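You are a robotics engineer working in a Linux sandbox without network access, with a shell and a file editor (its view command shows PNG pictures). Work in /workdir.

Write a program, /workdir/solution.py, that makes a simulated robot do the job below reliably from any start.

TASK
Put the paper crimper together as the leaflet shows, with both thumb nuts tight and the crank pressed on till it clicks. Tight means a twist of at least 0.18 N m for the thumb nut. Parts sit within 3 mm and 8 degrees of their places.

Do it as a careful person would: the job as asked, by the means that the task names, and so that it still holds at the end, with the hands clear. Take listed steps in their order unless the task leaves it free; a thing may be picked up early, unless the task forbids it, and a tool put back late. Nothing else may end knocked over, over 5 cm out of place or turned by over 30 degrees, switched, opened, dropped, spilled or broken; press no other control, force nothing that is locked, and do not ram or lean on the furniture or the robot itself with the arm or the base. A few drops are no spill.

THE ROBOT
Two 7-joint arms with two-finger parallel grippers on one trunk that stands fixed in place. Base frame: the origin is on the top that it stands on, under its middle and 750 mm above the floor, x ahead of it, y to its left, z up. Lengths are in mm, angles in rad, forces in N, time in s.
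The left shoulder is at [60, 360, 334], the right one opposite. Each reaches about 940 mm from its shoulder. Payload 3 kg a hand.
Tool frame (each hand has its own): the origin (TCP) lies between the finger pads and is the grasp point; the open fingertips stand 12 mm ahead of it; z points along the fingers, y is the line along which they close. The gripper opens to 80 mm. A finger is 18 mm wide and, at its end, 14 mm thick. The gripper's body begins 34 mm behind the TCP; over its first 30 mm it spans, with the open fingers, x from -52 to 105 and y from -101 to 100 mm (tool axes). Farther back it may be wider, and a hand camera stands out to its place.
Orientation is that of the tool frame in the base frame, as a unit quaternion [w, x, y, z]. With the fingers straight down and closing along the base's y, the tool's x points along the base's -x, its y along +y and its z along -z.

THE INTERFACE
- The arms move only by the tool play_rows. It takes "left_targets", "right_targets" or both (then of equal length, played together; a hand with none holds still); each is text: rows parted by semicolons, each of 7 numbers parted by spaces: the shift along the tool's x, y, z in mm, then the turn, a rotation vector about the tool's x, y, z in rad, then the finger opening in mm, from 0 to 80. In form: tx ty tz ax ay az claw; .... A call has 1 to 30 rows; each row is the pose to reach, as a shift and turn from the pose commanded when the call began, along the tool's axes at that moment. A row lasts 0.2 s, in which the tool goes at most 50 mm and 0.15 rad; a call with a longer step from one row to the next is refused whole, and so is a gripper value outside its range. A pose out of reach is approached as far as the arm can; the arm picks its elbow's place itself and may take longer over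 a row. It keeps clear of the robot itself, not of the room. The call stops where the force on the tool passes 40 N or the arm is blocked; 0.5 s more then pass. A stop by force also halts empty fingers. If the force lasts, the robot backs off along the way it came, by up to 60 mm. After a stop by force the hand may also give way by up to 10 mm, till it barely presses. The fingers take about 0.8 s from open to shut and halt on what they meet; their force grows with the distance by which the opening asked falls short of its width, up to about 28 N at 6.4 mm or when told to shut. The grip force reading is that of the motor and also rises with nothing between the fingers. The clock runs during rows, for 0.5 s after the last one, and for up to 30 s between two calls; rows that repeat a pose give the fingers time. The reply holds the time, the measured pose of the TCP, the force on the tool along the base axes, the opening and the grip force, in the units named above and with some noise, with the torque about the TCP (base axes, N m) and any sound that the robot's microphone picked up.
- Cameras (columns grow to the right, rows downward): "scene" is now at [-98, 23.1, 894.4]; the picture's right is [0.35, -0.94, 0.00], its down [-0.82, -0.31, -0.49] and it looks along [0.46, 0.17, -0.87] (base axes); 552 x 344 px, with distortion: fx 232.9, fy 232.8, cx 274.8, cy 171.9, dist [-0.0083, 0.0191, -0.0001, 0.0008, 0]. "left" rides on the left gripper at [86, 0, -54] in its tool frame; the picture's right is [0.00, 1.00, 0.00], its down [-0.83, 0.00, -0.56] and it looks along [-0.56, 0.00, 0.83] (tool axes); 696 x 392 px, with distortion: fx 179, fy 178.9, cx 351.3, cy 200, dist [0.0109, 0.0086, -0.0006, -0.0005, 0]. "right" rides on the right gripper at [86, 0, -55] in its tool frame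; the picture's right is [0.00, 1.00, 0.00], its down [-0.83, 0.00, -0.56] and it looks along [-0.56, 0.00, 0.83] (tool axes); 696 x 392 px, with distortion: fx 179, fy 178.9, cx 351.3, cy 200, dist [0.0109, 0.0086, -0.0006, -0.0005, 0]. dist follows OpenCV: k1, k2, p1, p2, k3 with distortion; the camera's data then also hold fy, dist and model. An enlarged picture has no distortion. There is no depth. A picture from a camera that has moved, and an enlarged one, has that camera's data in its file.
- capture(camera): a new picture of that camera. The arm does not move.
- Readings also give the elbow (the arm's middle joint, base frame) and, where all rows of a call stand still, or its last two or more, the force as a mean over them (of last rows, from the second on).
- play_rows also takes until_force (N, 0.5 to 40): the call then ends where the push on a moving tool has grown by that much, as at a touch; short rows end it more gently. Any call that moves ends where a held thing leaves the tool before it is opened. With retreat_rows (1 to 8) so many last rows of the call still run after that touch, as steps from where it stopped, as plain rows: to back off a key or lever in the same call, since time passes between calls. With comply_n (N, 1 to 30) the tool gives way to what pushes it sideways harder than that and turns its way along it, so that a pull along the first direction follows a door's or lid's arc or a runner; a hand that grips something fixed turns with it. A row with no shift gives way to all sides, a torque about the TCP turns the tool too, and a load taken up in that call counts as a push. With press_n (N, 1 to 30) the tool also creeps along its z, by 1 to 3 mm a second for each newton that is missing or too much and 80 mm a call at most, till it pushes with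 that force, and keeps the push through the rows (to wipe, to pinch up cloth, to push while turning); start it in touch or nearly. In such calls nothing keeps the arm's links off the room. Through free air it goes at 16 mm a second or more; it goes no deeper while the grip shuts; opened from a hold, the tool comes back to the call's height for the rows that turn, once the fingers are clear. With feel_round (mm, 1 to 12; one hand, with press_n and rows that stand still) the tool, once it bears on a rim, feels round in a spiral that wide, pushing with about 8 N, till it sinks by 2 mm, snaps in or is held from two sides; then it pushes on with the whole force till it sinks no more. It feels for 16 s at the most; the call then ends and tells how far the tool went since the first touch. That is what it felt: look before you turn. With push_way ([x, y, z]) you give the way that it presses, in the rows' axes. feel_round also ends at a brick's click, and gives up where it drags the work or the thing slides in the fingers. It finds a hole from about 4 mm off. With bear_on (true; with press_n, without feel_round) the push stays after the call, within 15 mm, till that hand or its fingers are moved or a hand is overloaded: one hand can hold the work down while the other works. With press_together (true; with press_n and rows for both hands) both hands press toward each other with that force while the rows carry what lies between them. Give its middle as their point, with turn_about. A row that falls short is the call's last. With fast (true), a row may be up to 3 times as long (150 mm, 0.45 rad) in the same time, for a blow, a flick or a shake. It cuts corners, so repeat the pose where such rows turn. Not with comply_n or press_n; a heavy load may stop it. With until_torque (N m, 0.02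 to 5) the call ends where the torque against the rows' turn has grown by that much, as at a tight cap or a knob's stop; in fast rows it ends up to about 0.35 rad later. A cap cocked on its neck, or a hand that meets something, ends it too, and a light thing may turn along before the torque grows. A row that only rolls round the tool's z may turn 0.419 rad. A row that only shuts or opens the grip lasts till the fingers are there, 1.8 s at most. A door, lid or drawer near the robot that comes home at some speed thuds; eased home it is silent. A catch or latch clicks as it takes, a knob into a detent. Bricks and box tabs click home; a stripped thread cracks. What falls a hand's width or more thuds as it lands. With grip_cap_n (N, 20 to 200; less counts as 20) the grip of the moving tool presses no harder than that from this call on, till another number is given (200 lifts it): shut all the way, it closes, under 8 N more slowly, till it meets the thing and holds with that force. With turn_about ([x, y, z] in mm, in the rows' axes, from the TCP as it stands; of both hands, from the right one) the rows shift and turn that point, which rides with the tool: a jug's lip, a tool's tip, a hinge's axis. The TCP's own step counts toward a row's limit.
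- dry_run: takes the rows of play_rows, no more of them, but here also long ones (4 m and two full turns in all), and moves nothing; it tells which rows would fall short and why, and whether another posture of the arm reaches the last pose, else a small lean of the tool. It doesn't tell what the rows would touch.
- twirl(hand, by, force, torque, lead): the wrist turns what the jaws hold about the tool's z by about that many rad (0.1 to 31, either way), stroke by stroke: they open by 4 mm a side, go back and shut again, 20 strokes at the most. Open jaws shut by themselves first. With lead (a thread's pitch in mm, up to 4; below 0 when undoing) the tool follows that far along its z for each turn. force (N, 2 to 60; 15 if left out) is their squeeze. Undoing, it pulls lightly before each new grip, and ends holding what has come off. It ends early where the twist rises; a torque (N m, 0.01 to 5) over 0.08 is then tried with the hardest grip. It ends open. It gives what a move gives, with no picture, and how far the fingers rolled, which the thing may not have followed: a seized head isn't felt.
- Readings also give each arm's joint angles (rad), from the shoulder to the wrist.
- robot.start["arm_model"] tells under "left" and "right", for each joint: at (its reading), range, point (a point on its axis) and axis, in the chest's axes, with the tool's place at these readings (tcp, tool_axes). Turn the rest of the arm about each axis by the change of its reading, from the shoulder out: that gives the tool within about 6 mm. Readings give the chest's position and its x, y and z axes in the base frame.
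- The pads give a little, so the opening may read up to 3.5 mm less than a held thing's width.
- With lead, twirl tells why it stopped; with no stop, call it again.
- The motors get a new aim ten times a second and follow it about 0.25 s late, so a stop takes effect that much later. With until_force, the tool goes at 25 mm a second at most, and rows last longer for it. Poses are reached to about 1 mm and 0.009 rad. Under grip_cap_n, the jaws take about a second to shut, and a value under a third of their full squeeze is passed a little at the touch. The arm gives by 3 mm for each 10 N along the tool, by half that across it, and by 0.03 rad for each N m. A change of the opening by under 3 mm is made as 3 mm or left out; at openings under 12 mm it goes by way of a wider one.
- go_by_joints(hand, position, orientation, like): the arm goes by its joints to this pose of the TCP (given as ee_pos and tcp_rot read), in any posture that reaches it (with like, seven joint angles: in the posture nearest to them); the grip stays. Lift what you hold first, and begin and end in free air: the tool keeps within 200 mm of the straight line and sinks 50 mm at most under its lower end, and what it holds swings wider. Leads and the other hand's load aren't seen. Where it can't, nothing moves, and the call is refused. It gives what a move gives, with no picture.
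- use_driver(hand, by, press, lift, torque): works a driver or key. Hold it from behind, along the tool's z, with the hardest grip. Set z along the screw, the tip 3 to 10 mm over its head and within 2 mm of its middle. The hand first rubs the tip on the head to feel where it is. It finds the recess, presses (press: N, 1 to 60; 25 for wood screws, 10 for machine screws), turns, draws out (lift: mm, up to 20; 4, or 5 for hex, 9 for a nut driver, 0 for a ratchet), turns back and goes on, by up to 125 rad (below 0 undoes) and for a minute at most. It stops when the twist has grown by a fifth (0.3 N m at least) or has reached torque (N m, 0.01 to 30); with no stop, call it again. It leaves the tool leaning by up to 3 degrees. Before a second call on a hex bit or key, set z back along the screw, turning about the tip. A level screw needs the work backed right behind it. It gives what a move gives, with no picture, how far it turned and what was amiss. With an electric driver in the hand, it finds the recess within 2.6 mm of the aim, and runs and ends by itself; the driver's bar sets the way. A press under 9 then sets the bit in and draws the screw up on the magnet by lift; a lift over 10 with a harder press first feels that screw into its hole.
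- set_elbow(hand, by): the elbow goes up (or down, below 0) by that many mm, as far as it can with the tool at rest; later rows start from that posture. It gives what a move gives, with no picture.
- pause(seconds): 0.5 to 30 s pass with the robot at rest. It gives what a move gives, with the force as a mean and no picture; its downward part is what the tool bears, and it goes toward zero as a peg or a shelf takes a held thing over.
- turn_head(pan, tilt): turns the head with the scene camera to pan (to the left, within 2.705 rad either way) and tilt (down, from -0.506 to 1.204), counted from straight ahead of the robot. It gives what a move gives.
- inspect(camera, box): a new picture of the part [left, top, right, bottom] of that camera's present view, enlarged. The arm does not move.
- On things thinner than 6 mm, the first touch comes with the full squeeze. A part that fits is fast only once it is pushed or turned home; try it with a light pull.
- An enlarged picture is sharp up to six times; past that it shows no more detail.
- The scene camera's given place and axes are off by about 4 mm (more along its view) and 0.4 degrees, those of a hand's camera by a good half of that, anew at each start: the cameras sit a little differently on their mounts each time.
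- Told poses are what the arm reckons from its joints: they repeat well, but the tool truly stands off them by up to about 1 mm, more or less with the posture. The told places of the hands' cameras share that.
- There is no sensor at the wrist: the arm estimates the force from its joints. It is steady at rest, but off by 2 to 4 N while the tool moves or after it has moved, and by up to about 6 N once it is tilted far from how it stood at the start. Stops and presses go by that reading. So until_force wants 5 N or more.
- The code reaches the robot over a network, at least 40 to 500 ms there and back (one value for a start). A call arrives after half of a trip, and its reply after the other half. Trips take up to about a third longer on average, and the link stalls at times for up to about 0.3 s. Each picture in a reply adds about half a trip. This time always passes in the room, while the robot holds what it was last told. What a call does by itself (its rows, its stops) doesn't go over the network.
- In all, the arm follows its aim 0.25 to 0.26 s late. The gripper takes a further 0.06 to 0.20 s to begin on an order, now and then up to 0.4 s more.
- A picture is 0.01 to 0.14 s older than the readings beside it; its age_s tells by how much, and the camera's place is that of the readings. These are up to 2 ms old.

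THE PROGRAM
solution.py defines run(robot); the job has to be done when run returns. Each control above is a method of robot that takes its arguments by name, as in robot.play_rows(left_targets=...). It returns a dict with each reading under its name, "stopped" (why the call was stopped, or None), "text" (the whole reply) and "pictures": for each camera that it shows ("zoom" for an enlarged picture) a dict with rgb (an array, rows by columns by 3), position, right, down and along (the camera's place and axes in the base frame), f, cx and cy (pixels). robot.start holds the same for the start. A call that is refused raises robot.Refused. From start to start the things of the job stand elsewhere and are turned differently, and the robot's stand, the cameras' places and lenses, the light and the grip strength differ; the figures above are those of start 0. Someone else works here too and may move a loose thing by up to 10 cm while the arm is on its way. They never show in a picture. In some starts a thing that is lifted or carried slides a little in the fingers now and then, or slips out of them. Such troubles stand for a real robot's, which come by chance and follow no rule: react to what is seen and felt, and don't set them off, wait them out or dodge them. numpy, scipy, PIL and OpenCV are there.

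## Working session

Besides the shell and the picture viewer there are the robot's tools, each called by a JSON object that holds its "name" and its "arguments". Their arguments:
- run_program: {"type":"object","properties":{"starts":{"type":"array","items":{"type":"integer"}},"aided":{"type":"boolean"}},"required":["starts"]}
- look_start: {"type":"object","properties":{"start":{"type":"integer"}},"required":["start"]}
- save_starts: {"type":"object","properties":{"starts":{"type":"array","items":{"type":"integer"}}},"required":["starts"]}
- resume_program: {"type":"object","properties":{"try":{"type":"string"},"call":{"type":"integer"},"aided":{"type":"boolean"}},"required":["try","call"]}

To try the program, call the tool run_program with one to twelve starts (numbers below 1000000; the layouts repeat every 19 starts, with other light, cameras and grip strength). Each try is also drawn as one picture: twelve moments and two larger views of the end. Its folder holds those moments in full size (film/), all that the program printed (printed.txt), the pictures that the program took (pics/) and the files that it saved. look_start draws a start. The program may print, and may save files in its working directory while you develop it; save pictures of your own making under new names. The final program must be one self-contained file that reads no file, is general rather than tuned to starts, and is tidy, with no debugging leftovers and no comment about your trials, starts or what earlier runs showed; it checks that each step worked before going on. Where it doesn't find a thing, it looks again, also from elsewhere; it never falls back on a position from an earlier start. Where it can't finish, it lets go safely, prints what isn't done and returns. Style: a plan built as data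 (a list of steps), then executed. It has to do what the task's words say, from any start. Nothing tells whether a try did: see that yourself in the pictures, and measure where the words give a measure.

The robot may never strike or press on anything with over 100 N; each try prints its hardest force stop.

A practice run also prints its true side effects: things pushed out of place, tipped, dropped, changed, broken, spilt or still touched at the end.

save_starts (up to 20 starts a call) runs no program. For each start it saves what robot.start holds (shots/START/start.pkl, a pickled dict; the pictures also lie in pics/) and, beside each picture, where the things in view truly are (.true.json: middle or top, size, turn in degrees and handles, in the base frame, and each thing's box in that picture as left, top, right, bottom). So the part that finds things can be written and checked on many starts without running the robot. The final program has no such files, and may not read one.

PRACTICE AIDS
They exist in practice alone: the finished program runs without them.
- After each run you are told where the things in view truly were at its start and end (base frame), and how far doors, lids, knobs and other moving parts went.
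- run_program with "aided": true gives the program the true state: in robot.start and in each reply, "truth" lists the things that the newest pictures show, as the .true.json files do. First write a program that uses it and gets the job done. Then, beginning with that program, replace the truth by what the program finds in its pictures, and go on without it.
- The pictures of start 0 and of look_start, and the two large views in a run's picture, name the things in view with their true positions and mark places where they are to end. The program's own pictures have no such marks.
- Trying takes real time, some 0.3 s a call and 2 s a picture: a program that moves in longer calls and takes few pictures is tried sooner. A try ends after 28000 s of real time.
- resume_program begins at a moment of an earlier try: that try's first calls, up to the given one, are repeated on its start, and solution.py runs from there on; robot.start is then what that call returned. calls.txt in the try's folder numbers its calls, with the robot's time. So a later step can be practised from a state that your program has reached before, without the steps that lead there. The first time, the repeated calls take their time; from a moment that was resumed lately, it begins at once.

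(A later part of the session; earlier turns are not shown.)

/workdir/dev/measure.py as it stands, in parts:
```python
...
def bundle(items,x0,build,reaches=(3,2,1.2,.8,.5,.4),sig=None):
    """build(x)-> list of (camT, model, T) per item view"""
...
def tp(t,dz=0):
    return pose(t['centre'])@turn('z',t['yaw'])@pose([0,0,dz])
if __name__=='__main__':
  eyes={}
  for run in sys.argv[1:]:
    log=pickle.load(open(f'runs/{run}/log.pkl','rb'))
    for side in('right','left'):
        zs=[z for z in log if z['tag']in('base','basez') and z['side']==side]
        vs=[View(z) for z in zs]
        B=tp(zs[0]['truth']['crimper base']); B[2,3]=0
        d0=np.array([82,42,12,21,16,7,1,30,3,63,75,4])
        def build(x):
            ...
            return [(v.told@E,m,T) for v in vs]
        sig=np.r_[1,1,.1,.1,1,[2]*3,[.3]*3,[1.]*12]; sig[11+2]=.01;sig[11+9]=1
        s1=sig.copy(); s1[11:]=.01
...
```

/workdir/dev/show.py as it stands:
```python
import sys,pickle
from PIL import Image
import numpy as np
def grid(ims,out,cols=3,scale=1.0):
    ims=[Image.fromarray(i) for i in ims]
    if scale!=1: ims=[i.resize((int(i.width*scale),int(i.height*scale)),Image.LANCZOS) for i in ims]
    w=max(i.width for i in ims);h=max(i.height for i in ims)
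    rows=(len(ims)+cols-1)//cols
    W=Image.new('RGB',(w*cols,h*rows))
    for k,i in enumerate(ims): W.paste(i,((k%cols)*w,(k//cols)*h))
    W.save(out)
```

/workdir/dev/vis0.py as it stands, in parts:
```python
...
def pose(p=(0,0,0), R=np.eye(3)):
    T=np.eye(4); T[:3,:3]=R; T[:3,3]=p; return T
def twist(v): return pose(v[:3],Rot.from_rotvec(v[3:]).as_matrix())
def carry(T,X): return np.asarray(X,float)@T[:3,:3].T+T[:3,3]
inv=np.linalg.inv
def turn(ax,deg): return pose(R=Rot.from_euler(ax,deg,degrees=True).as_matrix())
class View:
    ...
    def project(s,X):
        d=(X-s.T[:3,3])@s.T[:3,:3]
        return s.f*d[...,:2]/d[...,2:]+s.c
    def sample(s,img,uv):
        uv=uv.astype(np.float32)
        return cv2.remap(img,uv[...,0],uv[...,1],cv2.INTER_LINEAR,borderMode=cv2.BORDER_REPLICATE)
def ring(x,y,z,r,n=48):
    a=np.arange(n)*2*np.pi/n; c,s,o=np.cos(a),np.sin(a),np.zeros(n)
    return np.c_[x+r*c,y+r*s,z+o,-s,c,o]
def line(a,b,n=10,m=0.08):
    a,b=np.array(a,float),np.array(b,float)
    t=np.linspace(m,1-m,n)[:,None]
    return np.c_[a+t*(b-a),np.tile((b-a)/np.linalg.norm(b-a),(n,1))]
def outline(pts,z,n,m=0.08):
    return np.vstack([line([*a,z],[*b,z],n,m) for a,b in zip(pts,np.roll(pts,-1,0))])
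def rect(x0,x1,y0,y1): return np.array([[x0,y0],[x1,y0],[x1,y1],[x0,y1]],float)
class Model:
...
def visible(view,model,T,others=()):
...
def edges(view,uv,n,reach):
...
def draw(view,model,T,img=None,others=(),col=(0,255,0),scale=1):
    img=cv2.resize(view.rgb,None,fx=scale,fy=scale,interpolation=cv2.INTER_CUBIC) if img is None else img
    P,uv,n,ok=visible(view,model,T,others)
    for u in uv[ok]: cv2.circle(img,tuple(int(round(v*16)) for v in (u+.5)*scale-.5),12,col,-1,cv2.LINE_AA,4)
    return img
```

View /workdir/dev/m1.png

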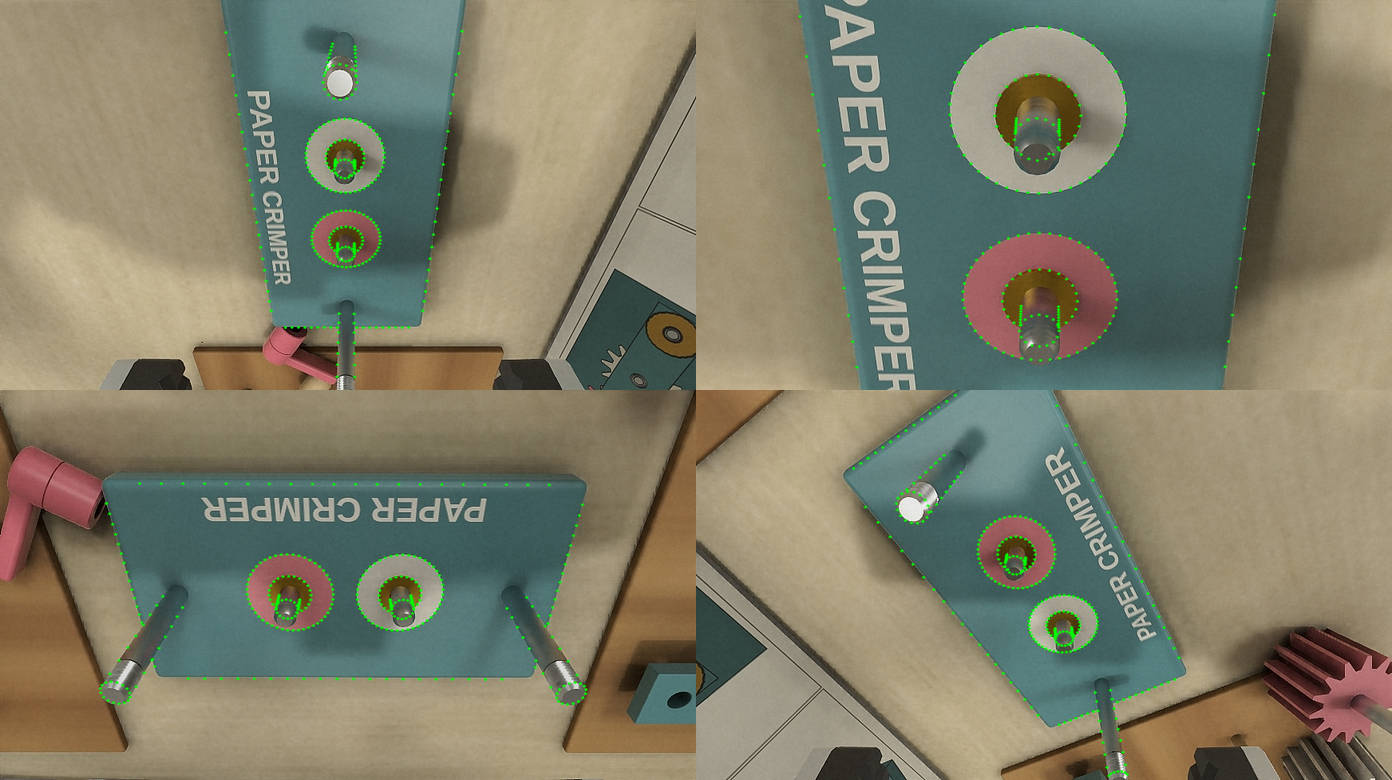

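```bash
cd /workdir; sed -i 's/d0=np.array(\[82,42,12,21,16,7,1,30,3,63,75,4\])/d0=np.array([82,42,16,21.2,16.7,8,.6,35,3,65,75,4])/; s/sig\[11+2\]=.01;sig\[11+9\]=1/sig[11+10]=.01;sig[11+9]=.01/' dev/measure.py; python3 dev/measure.py 007_start8 007_start9 007_start16 005_start2
cat > dev/measure2.py <<'EOF'
from measure import *
eyes=pickle.load(open('dev/eyes.pkl','rb'))
def gear(rt,rr,wt,wr):
    pts=[]
    for k in range(14):
        a=k*2*np.pi/14
        for r,w in((rr,-wr),(rt,-wt),(rt,wt),(rr,wr)): pts.append([r*np.cos(a+w/r),r*np.sin(a+w/r)])
    return np.array(pts)
def roller(d):
    rt,rr,wt,wr,h,hs,rp,r=d
    g=gear(rt,rr,wt,wr)
    return Model([outline(g,h,2,.3),outline(g,0,2,.3),ring(0,0,hs,rp,16)],[(0,0,rt-1.5,0,h-1),(0,0,rr,0,h),(0,0,r,h,hs-1)],[],[(0,0,r,h+1,hs-1,6)])
def sleeve(d):
    r,h,ro,ri=d
    return Model([ring(0,0,h,ro),ring(0,0,h,ri,24),ring(0,0,0,ro),ring(0,0,0,ri,24)],[(0,0,r-.5,0,h)],[],[(0,0,r,0,h,12)])
def nut(d):
    r,h,hd,ri,rb=d
    return Model([ring(0,0,h,r),ring(0,0,h,ri,24),ring(0,0,hd,r)],[(0,0,r,hd,h)],[],[(0,0,r,hd,h,4)])
def bridge(d):
    L,W,h,a,b,r=d
    return Model([outline(rect(-L,L,-W,W),h,14),outline(rect(-L,L,-W,W),0,14)]+[ring(x,0,h,r,20) for x in(-b,-a,a,b)],[],[(-L,L,-W,W,0,h)])
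def crank(d):
    r,h,a0,a1,aw,ax,kx,kr,k0,k1=d
    cy=[(0,0,r,0,h),(kx,0,kr,k0,k1)]
    cv=[ring(0,0,0,r-.3,32),ring(0,0,h,r-.5,32),ring(kx,0,k1,kr-1,32)]
    for z in(a0,a1):
        cv+=[line([10,y,z],[ax,y,z],10) for y in(-aw,aw)]+[line([ax,-aw,z],[ax,aw,z],4)]
    cv+=[line([ax,y,a0],[ax,y,a1],3) for y in(-aw,aw)]
    return Model(cv,cy,[(0,ax,-aw,aw,a0,a1)],[(0,0,r,1,h-1,10),(kx,0,kr,k0+4,k1-2,10)])
ims=[]
def run(r,tag,fn,d0,Ts,sd=1.,show=True):
    log=pickle.load(open(f'runs/{r}/log.pkl','rb'))
    zs=[z for z in log if z['tag']==tag]; e=eyes[r,zs[0]['side']]
    vs=[View(z,twist(np.r_[e[:3],e[3:]/100])) for z in zs]; Cs=[v.T for v in vs]
    t=zs[0]['truth'][tag]; best=None
    for T0 in Ts(t):
        def build(x):
            T=T0@twist(np.r_[x[:3],x[3:6]/30]); m=fn(x[6:]); return [(C,m,T) for C in Cs]
        x,er=bundle(vs,np.r_[np.zeros(6),d0],build,(4,3,2,1.5),np.r_[[5.]*6,[.05]*len(d0)])
        if best is None or er<best[0]: best=(er,x,T0)
    er,x,T0=best
    x,er=bundle(vs,x,build,(2,1.5,1,.7,.5),np.r_[[5.]*6,np.ones(len(d0))*sd])
    T=build(x)[0][2]
    print(r,tag,'p',T[:3,3],'z',T[:3,2],'yaw %.1f'%np.degrees(np.arctan2(T[1,0],T[0,0])),t['centre'],t['yaw'],'dims',x[6:],'%.3f'%er)
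    if show:
        for v,(C,m,T) in zip(vs,build(x)): ims.append(draw(v,m,T)[:,120:-120])
for r in('007_start9','007_start8'):
    s=r.endswith('9')
    run(r,'drive roller',roller,[23.5,17.5,.8,3,38,63,3,4],lambda t:[tp(t,-31.5)@turn('z',a) for a in(0,6.4,12.8,19)],show=s)
    run(r,'bridge plate',bridge,[78,14,8,21.2,65,4.6],lambda t:[tp(t,-4)],show=False)
    run(r,'thumb nut1',nut,[14,14,5,4.5,7],lambda t:[tp(t,-7)],show=s)
    run(r,'spacer sleeve1',sleeve,[9,39,8.6,4.8],lambda t:[tp(t,-19.5)],show=s)
    run(r,'crank',crank,[9,26,18,25,6,42,35,8,26,48],lambda t:[pose(t['centre'])@turn('z',t['yaw']+a)@turn('x',b)@pose([-17,0,-24]) for a in(0,90,180,270) for b in(90,-90)],show=s)
run('007_start16','idler roller',roller,[23.5,17.5,.8,3,38,48,3,4],lambda t:[tp(t,-24)@turn('z',a) for a in(0,6.4,12.8,19)],show=False)
grid(ims,'dev/m1.png',4,.85)
EOF
PYTHONPATH=dev python3 dev/measure2.py
```

```text
007_start8 right pose [ 0.51 -1.15 -0.43 -0.15  0.32] eye [-0.41  0.82  5.58 -0.03  0.11  0.59] dims [82.12 42.21 15.43 21.29 16.73  8.09  0.6  34.97  3.02 64.99 75.    4.03] 0.088
007_start8 left pose [-0.34 -0.79  0.01 -0.07 -0.29] eye [-0.3  -2.92  0.61 -0.66 -0.48 -0.25] dims [81.83 41.96 15.57 21.22 16.72  7.99  0.59 34.8   2.98 64.76 75.01  3.99] 0.065
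007_start9 right pose [-0.59 -0.51 -0.03  0.03  0.33] eye [-0.72 -1.55  0.18 -0.62 -0.12  0.05] dims [82.05 42.17 15.39 21.29 16.8   7.97  0.57 34.86  2.96 64.99 75.    4.  ] 0.089
007_start9 left pose [ 0.21  0.74  0.13 -0.36  0.08] eye [ 0.64 -2.5   0.41 -0.47 -0.34 -0.33] dims [81.82 41.99 15.71 21.21 16.68  8.    0.56 35.12  3.   64.71 75.    3.99] 0.090
007_start16 right pose [-0.71  0.87  0.24 -0.17 -0.78] eye [ 0.09 -0.18 -0.18 -0.76  0.18  0.18] dims [82.1  42.15 15.41 21.28 16.73  8.04  0.59 34.91  2.99 64.99 75.    4.02] 0.076
007_start16 left pose [-0.05  0.43  0.24  0.22  0.16] eye [ 0.17 -1.41  0.87 -0.58 -0.23 -0.13] dims [82.1  42.34 15.48 21.29 16.76  8.05  0.61 35.04  3.04 64.99 75.    4.02] 0.073
005_start2 right pose [-0.64  0.71 -0.14  0.16  0.08] eye [ 0.89 -0.1   0.98 -0.56 -0.07 -0.33] dims [82.15 42.24 15.35 21.31 16.75  8.09  0.55 34.78  2.97 64.98 75.    4.03] 0.099
005_start2 left pose [-0.38  0.67 -0.11 -0.12  0.13] eye [ 1.84 -1.53  0.32 -0.02 -0.07 -0.09] dims [81.93 42.06 15.52 21.23 16.66  8.1   0.56 35.02  2.97 64.73 75.    4.  ] 0.070Traceback (most recent call last):
  File "/workdir/dev/measure2.py", line 1, in <module>
    from measure import *
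  File "/workdir/dev/measure.py", line 2, in <module>
    from vis0 import *
  File "/workdir/dev/vis0.py", line 1, in <module>
    import numpy as np, cv2
ModuleNotFoundError: No module named 'cv2'
```

View /workdir/dev/m1.png

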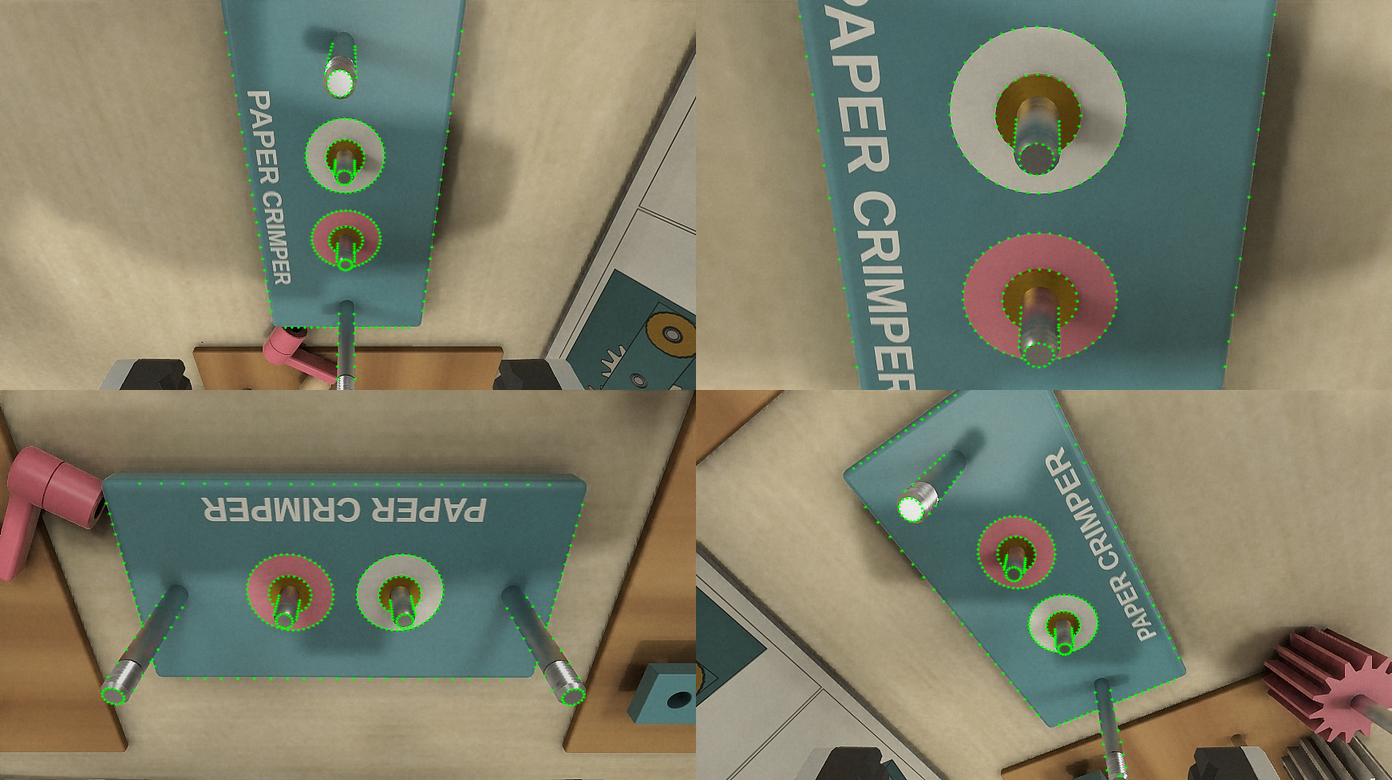

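```bash
cd /workdir; python3 dev/measure2.py
```

```text
007_start9 drive roller p [283.64 231.79   4.79] z [ 0.   -0.01  1.  ] yaw 19.3 [285.0, 231.0, 38.0] 6.0 dims [23.46 20.7   3.98  2.7  35.47 63.17  2.75  4.03] 0.050
007_start9 bridge plate p [359.21 245.56  17.49] z [-0.  0.  1.] yaw -90.2 [360.0, 245.0, 22.0] -90.0 dims [79.53 14.23  7.34 21.82 65.32  4.63] 0.119
007_start9 thumb nut1 p [ 296.83 -241.77    5.52] z [-0.    0.02  1.  ] yaw -21.9 [297.0, -242.0, 13.0] -23.0 dims [13.81 14.1   4.88  4.35  7.  ] 0.135
007_start9 spacer sleeve1 p [405.87 -95.01   7.65] z [0. 0. 1.] yaw -177.4 [406.0, -95.0, 26.0] -176.0 dims [ 9.03 37.15  9.07  4.45] 0.097
007_start9 crank p [ 302.15 -147.13   24.99] z [-0.72 -0.69  0.08] yaw -47.0 [297.0, -181.0, 15.0] -135.0 dims [ 8.97 28.85 17.59 25.32  0.03 41.7  35.08  7.21 25.98 48.01] 0.043
007_start8 drive roller p [303.78 138.99   4.45] z [0.01 0.   1.  ] yaw -171.8 [305.0, 140.0, 38.0] -172.0 dims [24.1  17.47  1.08  2.69 35.97 63.4   2.84  4.02] 0.035
007_start8 bridge plate p [358.54 193.89  16.53] z [0.01 0.   1.  ] yaw -89.6 [360.0, 195.0, 22.0] -90.0 dims [79.28 14.14  7.84 21.37 65.1   4.78] 0.059
007_start8 thumb nut1 p [ 346.74 -123.72    4.63] z [-0.    0.01  1.  ] yaw -100.1 [347.0, -123.0, 13.0] -101.0 dims [13.96 14.04  4.95  4.38  7.  ] 0.103
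007_start8 spacer sleeve1 p [ 370.02 -266.5     7.23] z [0.   0.01 1.  ] yaw -105.7 [371.0, -266.0, 26.0] -105.0 dims [ 9.07 36.91  9.06  4.42] 0.106
007_start8 crank p [ 293.89 -202.74    7.56] z [ 0.77 -0.49  0.41] yaw 54.8 [321.0, -202.0, 15.0] -35.0 dims [ 9.02 26.19 17.43 25.    5.93 41.29 35.36  7.69 26.   48.32] 0.038
007_start16 idler roller p [228.1  380.99   5.67] z [ 0. -0.  1.] yaw -24.7 [229.0, 381.0, 30.0] -24.0 dims [23.99 17.39  1.05  2.7  36.16 48.3   2.77  4.01] 0.057
```

View /workdir/dev/m1.png

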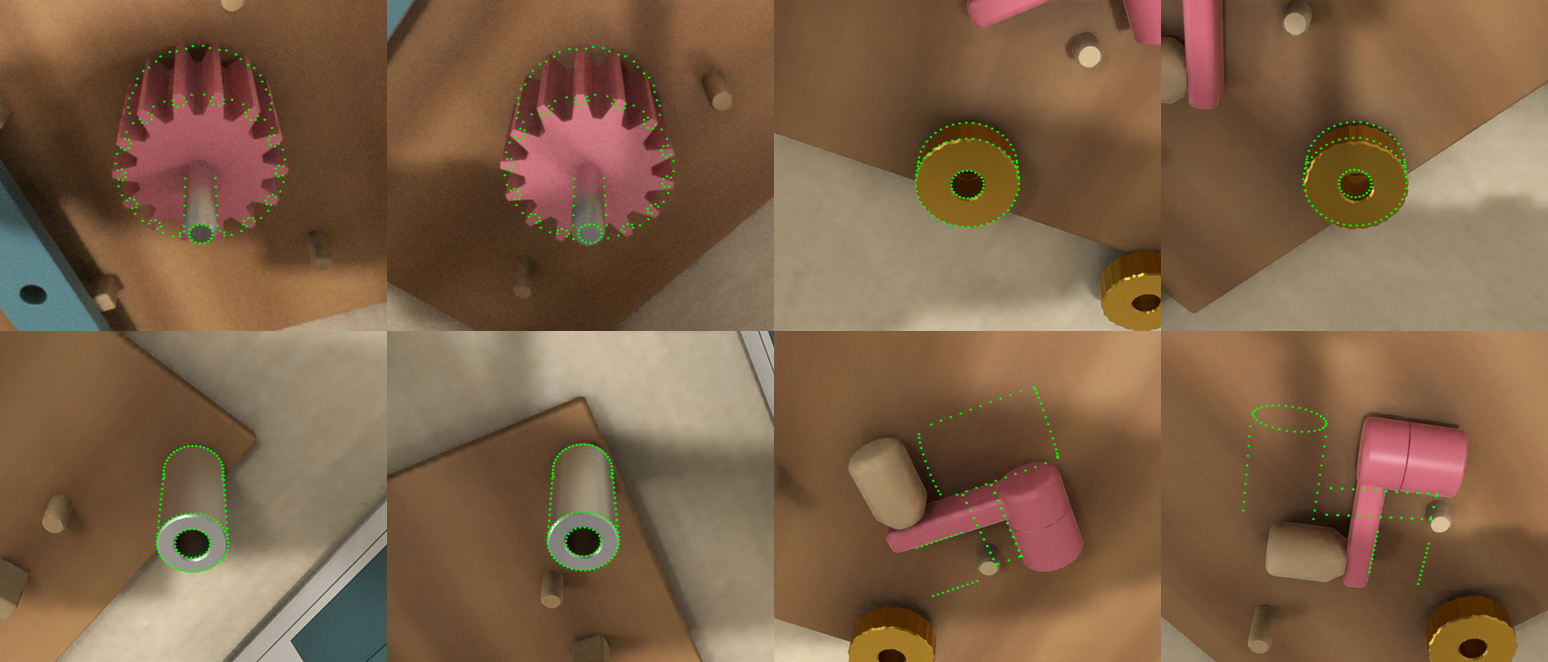

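```bash
cd /workdir; python3 - <<'EOF'
s=open('dev/measure2.py').read()
s=s[:s.index("for r in('007_start9'")]
s=s.replace("        if best is None or er<best[0]","        er=-np.mean([sup(v,m,T) for v,(C,m,T) in zip(vs,build(x))])\n        if best is None or er<best[0]")
s=s.replace("ims=[]\n","ims=[]\ndef sup(v,m,T):\n    P,uv,n,ok=visible(v,m,T); off,g=edges(v,uv,n,3); return np.clip((g-.7)/2,0,1)[ok].mean()\n")
s+='''
if __name__=='__main__':
  for r in('007_start9','007_start8','007_start16','005_start2'):
    run(r,'crank',crank,[9,26,18,25,6,42,35,8,26,48],lambda t:[pose(t['centre'])@turn('z',t['yaw']+a)@turn('x',b)@pose([-17,0,-24]) for a in(0,90,180,270) for b in(90,-90)],show=r[-1] in '96')
  for r,k in(('007_start16','0'),('007_start16','1'),('007_start8','0'),('007_start9','0')):
    run(r,'thumb nut'+k,nut,[14,14,5,4.4,7],lambda t:[pose(t['centre'])@turn('z',a)@turn('x',t['tilt'])@pose([0,0,-7]) for a in range(0,360,45)],show=r[-1]=='6')
  grid(ims,'dev/m1.png',4,.85)
'''
open('dev/measure2.py','w').write(s)
EOF
python3 dev/measure2.py
```

```text
007_start9 crank p [ 326.57 -185.64   16.6 ] z [-0.72  0.69 -0.06] yaw -133.5 [297.0, -181.0, 15.0] -135.0 dims [ 8.99 26.33 18.76 25.83  5.09 41.87 35.    8.11 25.99 48.5 ] 0.111
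007_start8 crank p [ 320.12 -172.75   14.97] z [-0.57 -0.82  0.02] yaw -34.7 [321.0, -202.0, 15.0] -35.0 dims [ 9.04 25.9  18.54 24.93  6.08 41.62 35.19  7.99 26.   48.  ] 0.049
007_start16 crank p [ 275.82 -122.55   16.1 ] z [ 0.84  0.55 -0.04] yaw 123.3 [287.0, -95.0, 15.0] 123.0 dims [ 9.06 25.88 18.15 25.53  4.71 42.07 35.42  8.03 26.   47.8 ] 0.088
005_start2 crank p [284.37 -47.01   8.73] z [-0.52 -0.85  0.06] yaw -31.5 [285.0, -77.0, 12.0] -32.0 dims [ 9.04 25.62 18.39 25.22  4.93 41.7  35.41  8.05 26.   47.92] 0.075
007_start16 thumb nut0 p [ 320.96 -199.88    3.2 ] z [ 0.01 -0.55  0.83] yaw 36.5 [321.0, -204.0, 10.0] -54.0 dims [14.09 14.5   5.17  4.11  7.  ] 0.078
007_start16 thumb nut1 p [ 272.45 -200.48    3.44] z [ 0.01 -0.57  0.82] yaw 0.3 [273.0, -204.0, 10.0] 61.0 dims [14.1  13.99  4.7   4.15  7.  ] 0.107
007_start8 thumb nut0 p [ 278.03 -297.6     3.31] z [ 0.04 -0.57  0.82] yaw -52.5 [279.0, -302.0, 11.0] 8.0 dims [13.96 14.55  5.29  4.16  7.  ] 0.125
007_start9 thumb nut0 p [ 366.71 -263.06    0.03] z [ 0.01 -0.12  0.99] yaw 134.5 [367.0, -264.0, 8.0] -34.0 dims [13.94 13.99  5.    4.45  7.  ] 0.143
```

View /workdir/dev/m1.png

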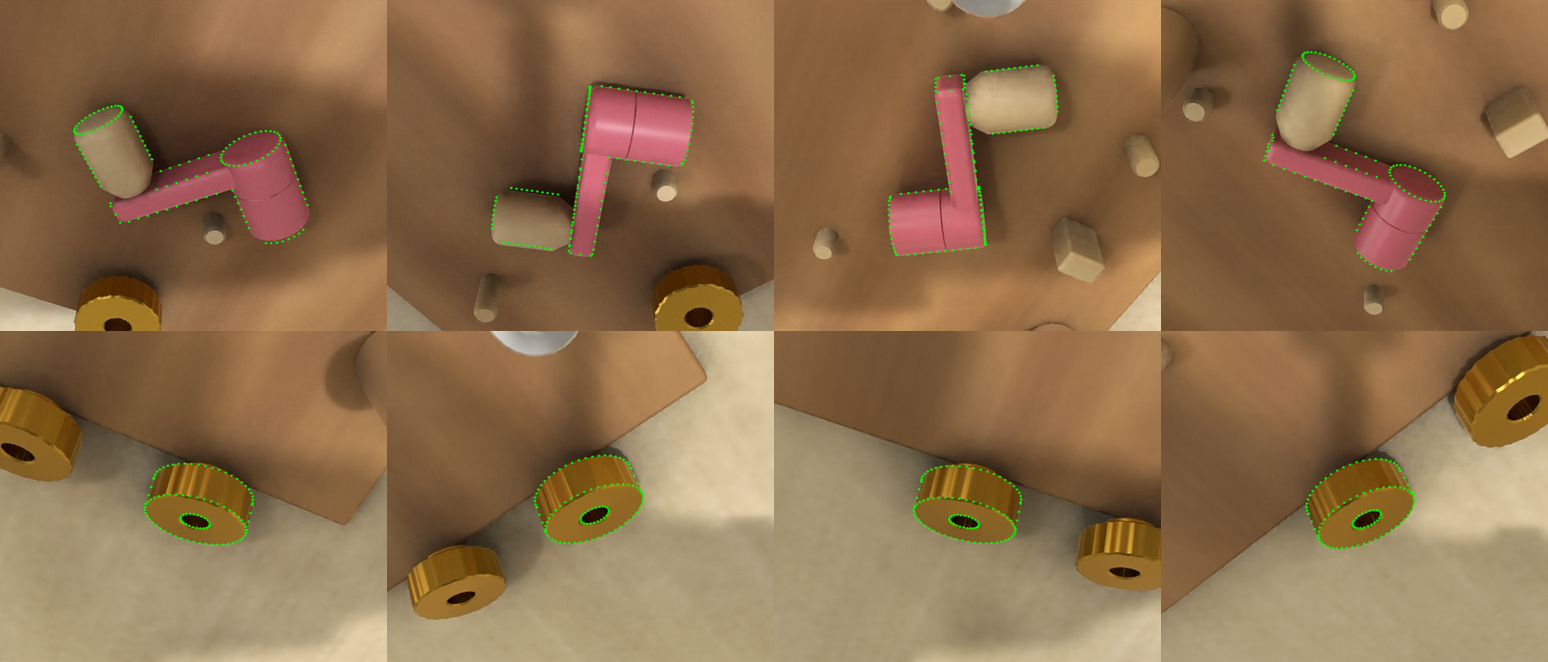

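```bash
cd /workdir; cat > dev/measure3.py <<'EOF'
from measure import *
log=pickle.load(open('runs/004_start1/log.pkl','rb'))
zs=log[-3:]
def pads(d,w):
    hx,th,z0,z1,hx2=d; cv=[];bx=[]
    for s in(-1,1):
        a,b=s*w/2,s*(w/2+th)
        cv+=[line([hx,a,z0],[hx,b,z0],8,.15),line([-hx,a,z0],[-hx,b,z0],8,.15),line([hx2,a,z1],[hx2,b,z1],8,.15),line([hx,b,z0],[hx2,b,z1],8,.15)]
        if w>5: cv+=[line([hx,a,z0],[hx2,a,z1],8,.1),line([hx,a,z0],[-hx,a,z0],8,.1)]
    return Model(cv)
vs=[View(z) for z in zs]
def build(x):
    E=twist(np.r_[x[:3],x[3:6]/100])
    return [(v.told@E,pads(x[6:],z['width']),pose(*z['tool'])) for v,z in zip(vs,zs)]
x,e=bundle(vs,np.r_[np.zeros(6),8.7,8,-5.6,12,8.7],build,(4,3,2,1.5,1),np.r_[3,3,3,.3,.3,.3,.01,.01,.01,.01,.01])
x,e=bundle(vs,x,build,(1.5,1,.7,.5,.3),np.r_[3,3,3,.3,.3,.3,1,1,1,.01,.01]);print(x,e)
ims=[]
for v,(C,m,T) in zip(vs,build(x)): v.T=C; ims.append(draw(v,m,T))
grid(ims,'dev/m1.png',3,.75)
EOF
python3 dev/measure3.py
```

```text
[ 7.76  1.54 -7.42  4.66 -7.28  3.48  8.57 11.   -5.1  12.    8.7 ] 0.0650706318043
```

View /workdir/dev/m1.png

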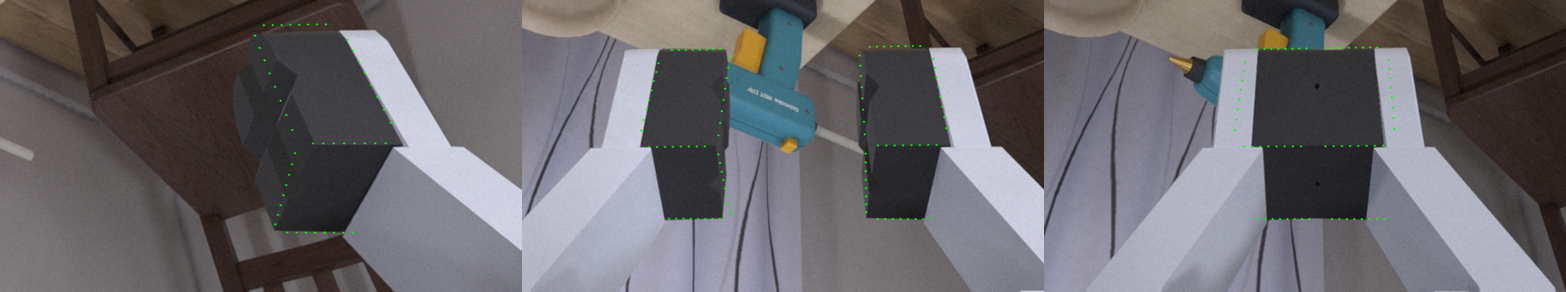

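```bash
cd /workdir; cat > dev/measure3.py <<'EOF'
from measure import *
log=pickle.load(open('runs/004_start1/log.pkl','rb'))
zs=log[-3:-1]
def pads(d,w):
    hx,th,z0,z1,hx2,th2=d; cv=[];bx=[]
    for s in(-1,1):
        a,b,c=s*(w/2+1.5),s*(w/2+th),s*(w/2+th2)
        cv+=[line([hx,a,z0],[hx,b,z0],8,.15),line([-hx,a,z0],[-hx,b,z0],8,.15),line([hx2,a,z1],[hx2,c,z1],8,.15),line([hx,b,z0],[hx2,c,z1],12,.1)]
    return Model(cv)
vs=[View(z) for z in zs]
def build(x):
    E=twist(np.r_[x[:3],x[3:6]/100])
    return [(v.told@E,pads(x[6:],z['width']),pose(*z['tool'])) for v,z in zip(vs,zs)]
x,e=bundle(vs,np.r_[np.zeros(6),8.7,11,-5.6,12,8.7,10],build,(2.5,2,1.5,1),np.r_[3,3,3,.1,.1,.1,.01,.01,.01,.01,.01,.01])
x,e=bundle(vs,x,build,(1.5,1,.7,.5,.3),np.r_[3,3,3,.1,.1,.1,1,1,1,.01,.01,1]);print(x,e)
ims=[]
for v,(C,m,T) in zip(vs,build(x)): v.T=C; ims.append(draw(v,m,T))
grid(ims,'dev/m1.png',2,1)
EOF
python3 dev/measure3.py
```

```text
[-0.68 -1.76  0.06  0.06 -0.02  0.16  8.88  9.71 -3.54 12.    8.7   9.81] 0.021365339372186425
```

View /workdir/dev/m1.png

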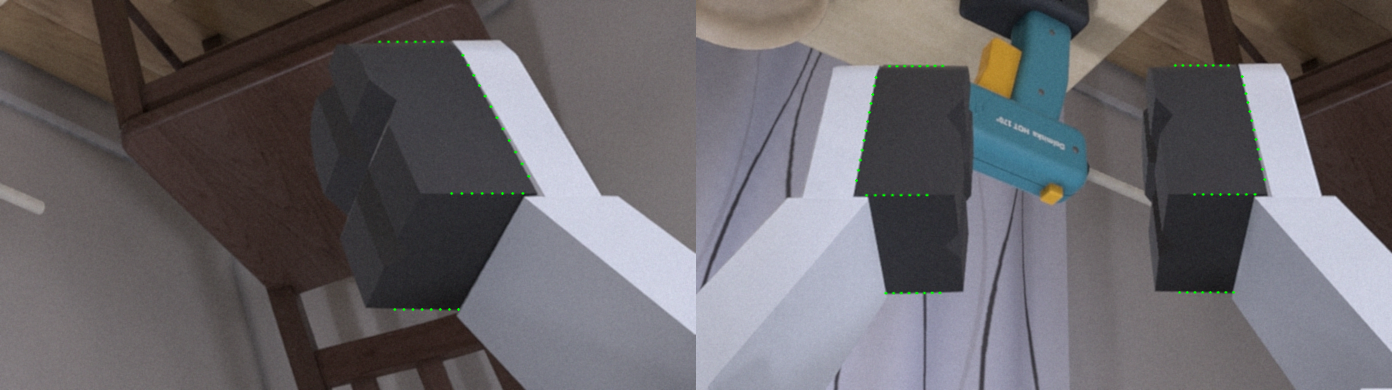

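```bash
cd /workdir; cat > dev/measure4.py <<'EOF'
from measure import *
eyes=pickle.load(open('dev/eyes.pkl','rb'))
log=pickle.load(open('runs/005_start2/log.pkl','rb'))
T=log[0]['truth']
for k in ('roller board','fittings board','crimper leaflet'): print(T[k])
ims=[]
for name,idx in(('roller board',(1,4)),('fittings board',(3,6))):
    B=pose([*T[name]['centre'][:2],0])@turn('z',T[name]['yaw'])
    for i in idx:
        v=View(log[i])
        g=np.arange(-110,110,1/1.8); X,Y=np.meshgrid(g,-g)
        P=carry(B,np.stack([X,Y,X*0+6],-1))
        im=v.sample(v.rgb,v.project(P)).copy()
        for k in range(-100,101,20):
            u=int((k+110)*1.8); im[::4,u]=(0,0,255); im[u,::4]=(0,0,255)
        ims.append(im); print(carry(inv(B),v.T[:3,3]))
grid(ims,'dev/m1.png',4,1)
EOF
python3 dev/measure4.py
```

```text
Traceback (most recent call last):
  File "/workdir/dev/measure4.py", line 5, in <module>
    for k in ('roller board','fittings board','crimper leaflet'): print(T[k])
                                                                        ~^^^
KeyError: 'roller board'
```

View /workdir/dev/m1.png

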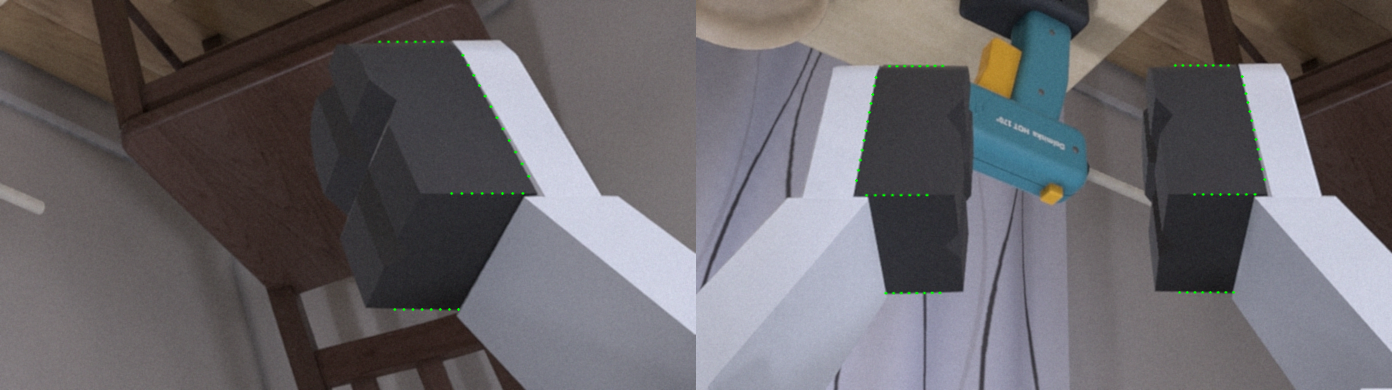

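```bash
cd /workdir; grep -oh '{"name": "\(roller board\|fittings board\|crimper leaflet\)"[^}]*}' shots/{8,9,1}/pics/*.true.json | cut -c1-150| sort -u | head -6; python3 - <<'EOF'
s=open('dev/measure4.py').read()
s=s.replace("T=log[0]['truth']\nfor k in ('roller board','fittings board','crimper leaflet'): print(T[k])","T={'roller board':dict(centre=[315,245],yaw=-90),'fittings board':dict(centre=[315,-165],yaw=-90)}")
open('dev/measure4.py','w').write(s)
EOF
python3 dev/measure4.py
```

```text
{"name": "crimper leaflet", "centre": [534.0, 17.0, 133.0], "size": [420.0, 193.0, 265.0], "yaw": -91.0, "tilt": 0, "foot_top_z": [0.0, 265.0], "box":
{"name": "crimper leaflet", "centre": [546.0, 21.0, 133.0], "size": [420.0, 193.0, 265.0], "yaw": -96.0, "tilt": 0, "foot_top_z": [0.0, 265.0], "box":
{"name": "crimper leaflet", "centre": [547.0, 52.0, 133.0], "size": [420.0, 193.0, 265.0], "yaw": -85.0, "tilt": 0, "foot_top_z": [0.0, 265.0], "box":
{"name": "fittings board", "centre": [308.0, -205.0, 12.0], "size": [180.0, 200.0, 24.0], "yaw": -87.0, "tilt": 0, "foot_top_z": [0.0, 24.0], "box": [
{"name": "fittings board", "centre": [315.0, -165.0, 12.0], "size": [180.0, 200.0, 24.0], "yaw": -90.0, "tilt": 0, "foot_top_z": [0.0, 24.0], "box": [
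[ 245.  -414.9  889. ]
[ 245.  -414.9  889. ]
[-165.  -414.9  889. ]
[-165.  -414.9  889. ]
```

View /workdir/dev/m1.png

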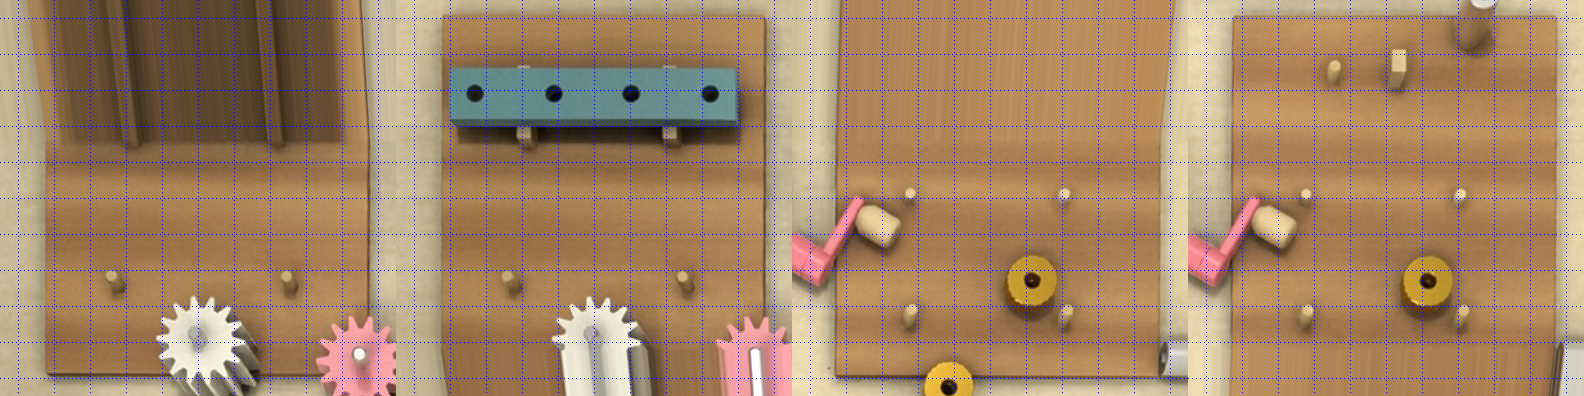

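```bash
cd /workdir; cat > dev/measure5.py <<'EOF'
from measure import *
eyes=pickle.load(open('dev/eyes.pkl','rb'))
def board(d,kind):
    cv=[outline(rect(-90,90,-100,100),6,30)];cy=[];bx=[(-90,90,-100,100,0,6)]
    if kind==0:
        a,b,c,e,f,g,y1,y2,y3,h1,h2,h3,r1,r2,r3,bx0,by,bh=d
        cy=[(a,y1,r1,6,h1),(b,y1,r1,6,h1),(c,y2,r2,6,h2),(e,y2,r2,6,h2),(f,y3,r3,6,h3)]
        cv+=[outline(rect(g-bx0,g+bx0,y3-by,y3+by),bh,4)]
    else:
        a,y1,r1,h1,g,gw,y0,y2,bh=d
        cy=[(-a,y1,r1,6,h1),(a,y1,r1,6,h1)]
        for s in(-1,1): cv+=[outline(rect(s*g-gw,s*g+gw,y0,y2),bh,4)]
    cv+=[ring(x,y,h,r,16) for x,y,r,_,h in cy]
    return Model(cv,cy,bx,[(*c,6) for c in cy])
for r,c0,c1 in(('005_start2',[315,-165,0],[315,245,0]),('007_start9',[315,-165,0],[315,245,0]),('007_start16',[264,-108,0],[265,295,0])):
  log=pickle.load(open(f'runs/{r}/log.pkl','rb'))
  for kind,side,c,d0 in((0,'left',c0,[-50,36,-50,36,-35,0,-70,-3,65,21,15,18,3,3,3,4,6,24]),(1,'right',c1,[48,-50,3.5,19,40,4,24,30,22])):
    zs=[z for z in log if z['side']==side and z['tag'][:4]!='base']; e=eyes[r,side]
    vs=[View(z,twist(np.r_[e[:3],e[3:]/100])) for z in zs]; Cs=[v.T for v in vs]
    B=pose(c)@turn('z',-90)
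    def build(x):
        T=B@twist(np.r_[x[:3],0,0,x[3]/100]); m=board(x[4:],kind); return [(C,m,T) for C in Cs]
    x,er=bundle(vs,np.r_[np.zeros(4),d0],build,(3,3,2,1.5,1,.7),np.r_[1,1,.3,1,[.3 if v in(3,3.5,4) else 2 for v in d0]])
    print(r,x[:4],x[4:].round(1),'%.2f'%er)
    if kind==0 and r[-1]=='6': ims=[draw(v,m,T) for v,(C,m,T) in zip(vs,build(x))][:4]
    if kind==1 and r[-1]=='9': im2=[draw(v,m,T) for v,(C,m,T) in zip(vs,build(x))][3:5]
grid(ims+im2,'dev/m1.png',3,.7)
EOF
python3 dev/measure5.py
```

```text
005_start2 [-0.59  0.45 -0.89 -0.08] [-50.3  34.9 -49.6  35.2 -36.5  -1.4 -70.3  -2.4  64.8  23.2  14.7  17.4   3.2   2.7   3.1   3.9   6.   23.8] 0.18
005_start2 [ 0.13  1.61  0.54 -0.11] [ 48.2 -52.5   2.8  21.4  41.4   3.8  22.1  29.3  23. ] 0.14
007_start9 [-0.11 -0.06 -0.29  0.14] [-49.8  34.8 -50.3  34.6 -34.9  -1.3 -70.6  -3.3  64.5  22.6  15.2  19.    3.3   2.8   3.1   3.9   6.   25.3] 0.23
007_start9 [-0.24 -1.53 -0.43 -0.25] [ 48.3 -49.8   3.2  18.5  40.7   3.9  25.6  32.4  16.9] 0.19
007_start16 [-0.97 -0.65  0.4   0.89] [-48.2  39.1 -49.9  36.1 -34.8  -0.6 -70.9  -3.5  65.4  20.5  13.9  18.3   3.7   3.    2.9   3.9   6.   23.7] 0.20
007_start16 [ 0.88 -1.49  0.25 -0.57] [ 48.2 -52.    3.7  16.7  41.1   3.4  28.3  30.7  23. ] 0.16
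```

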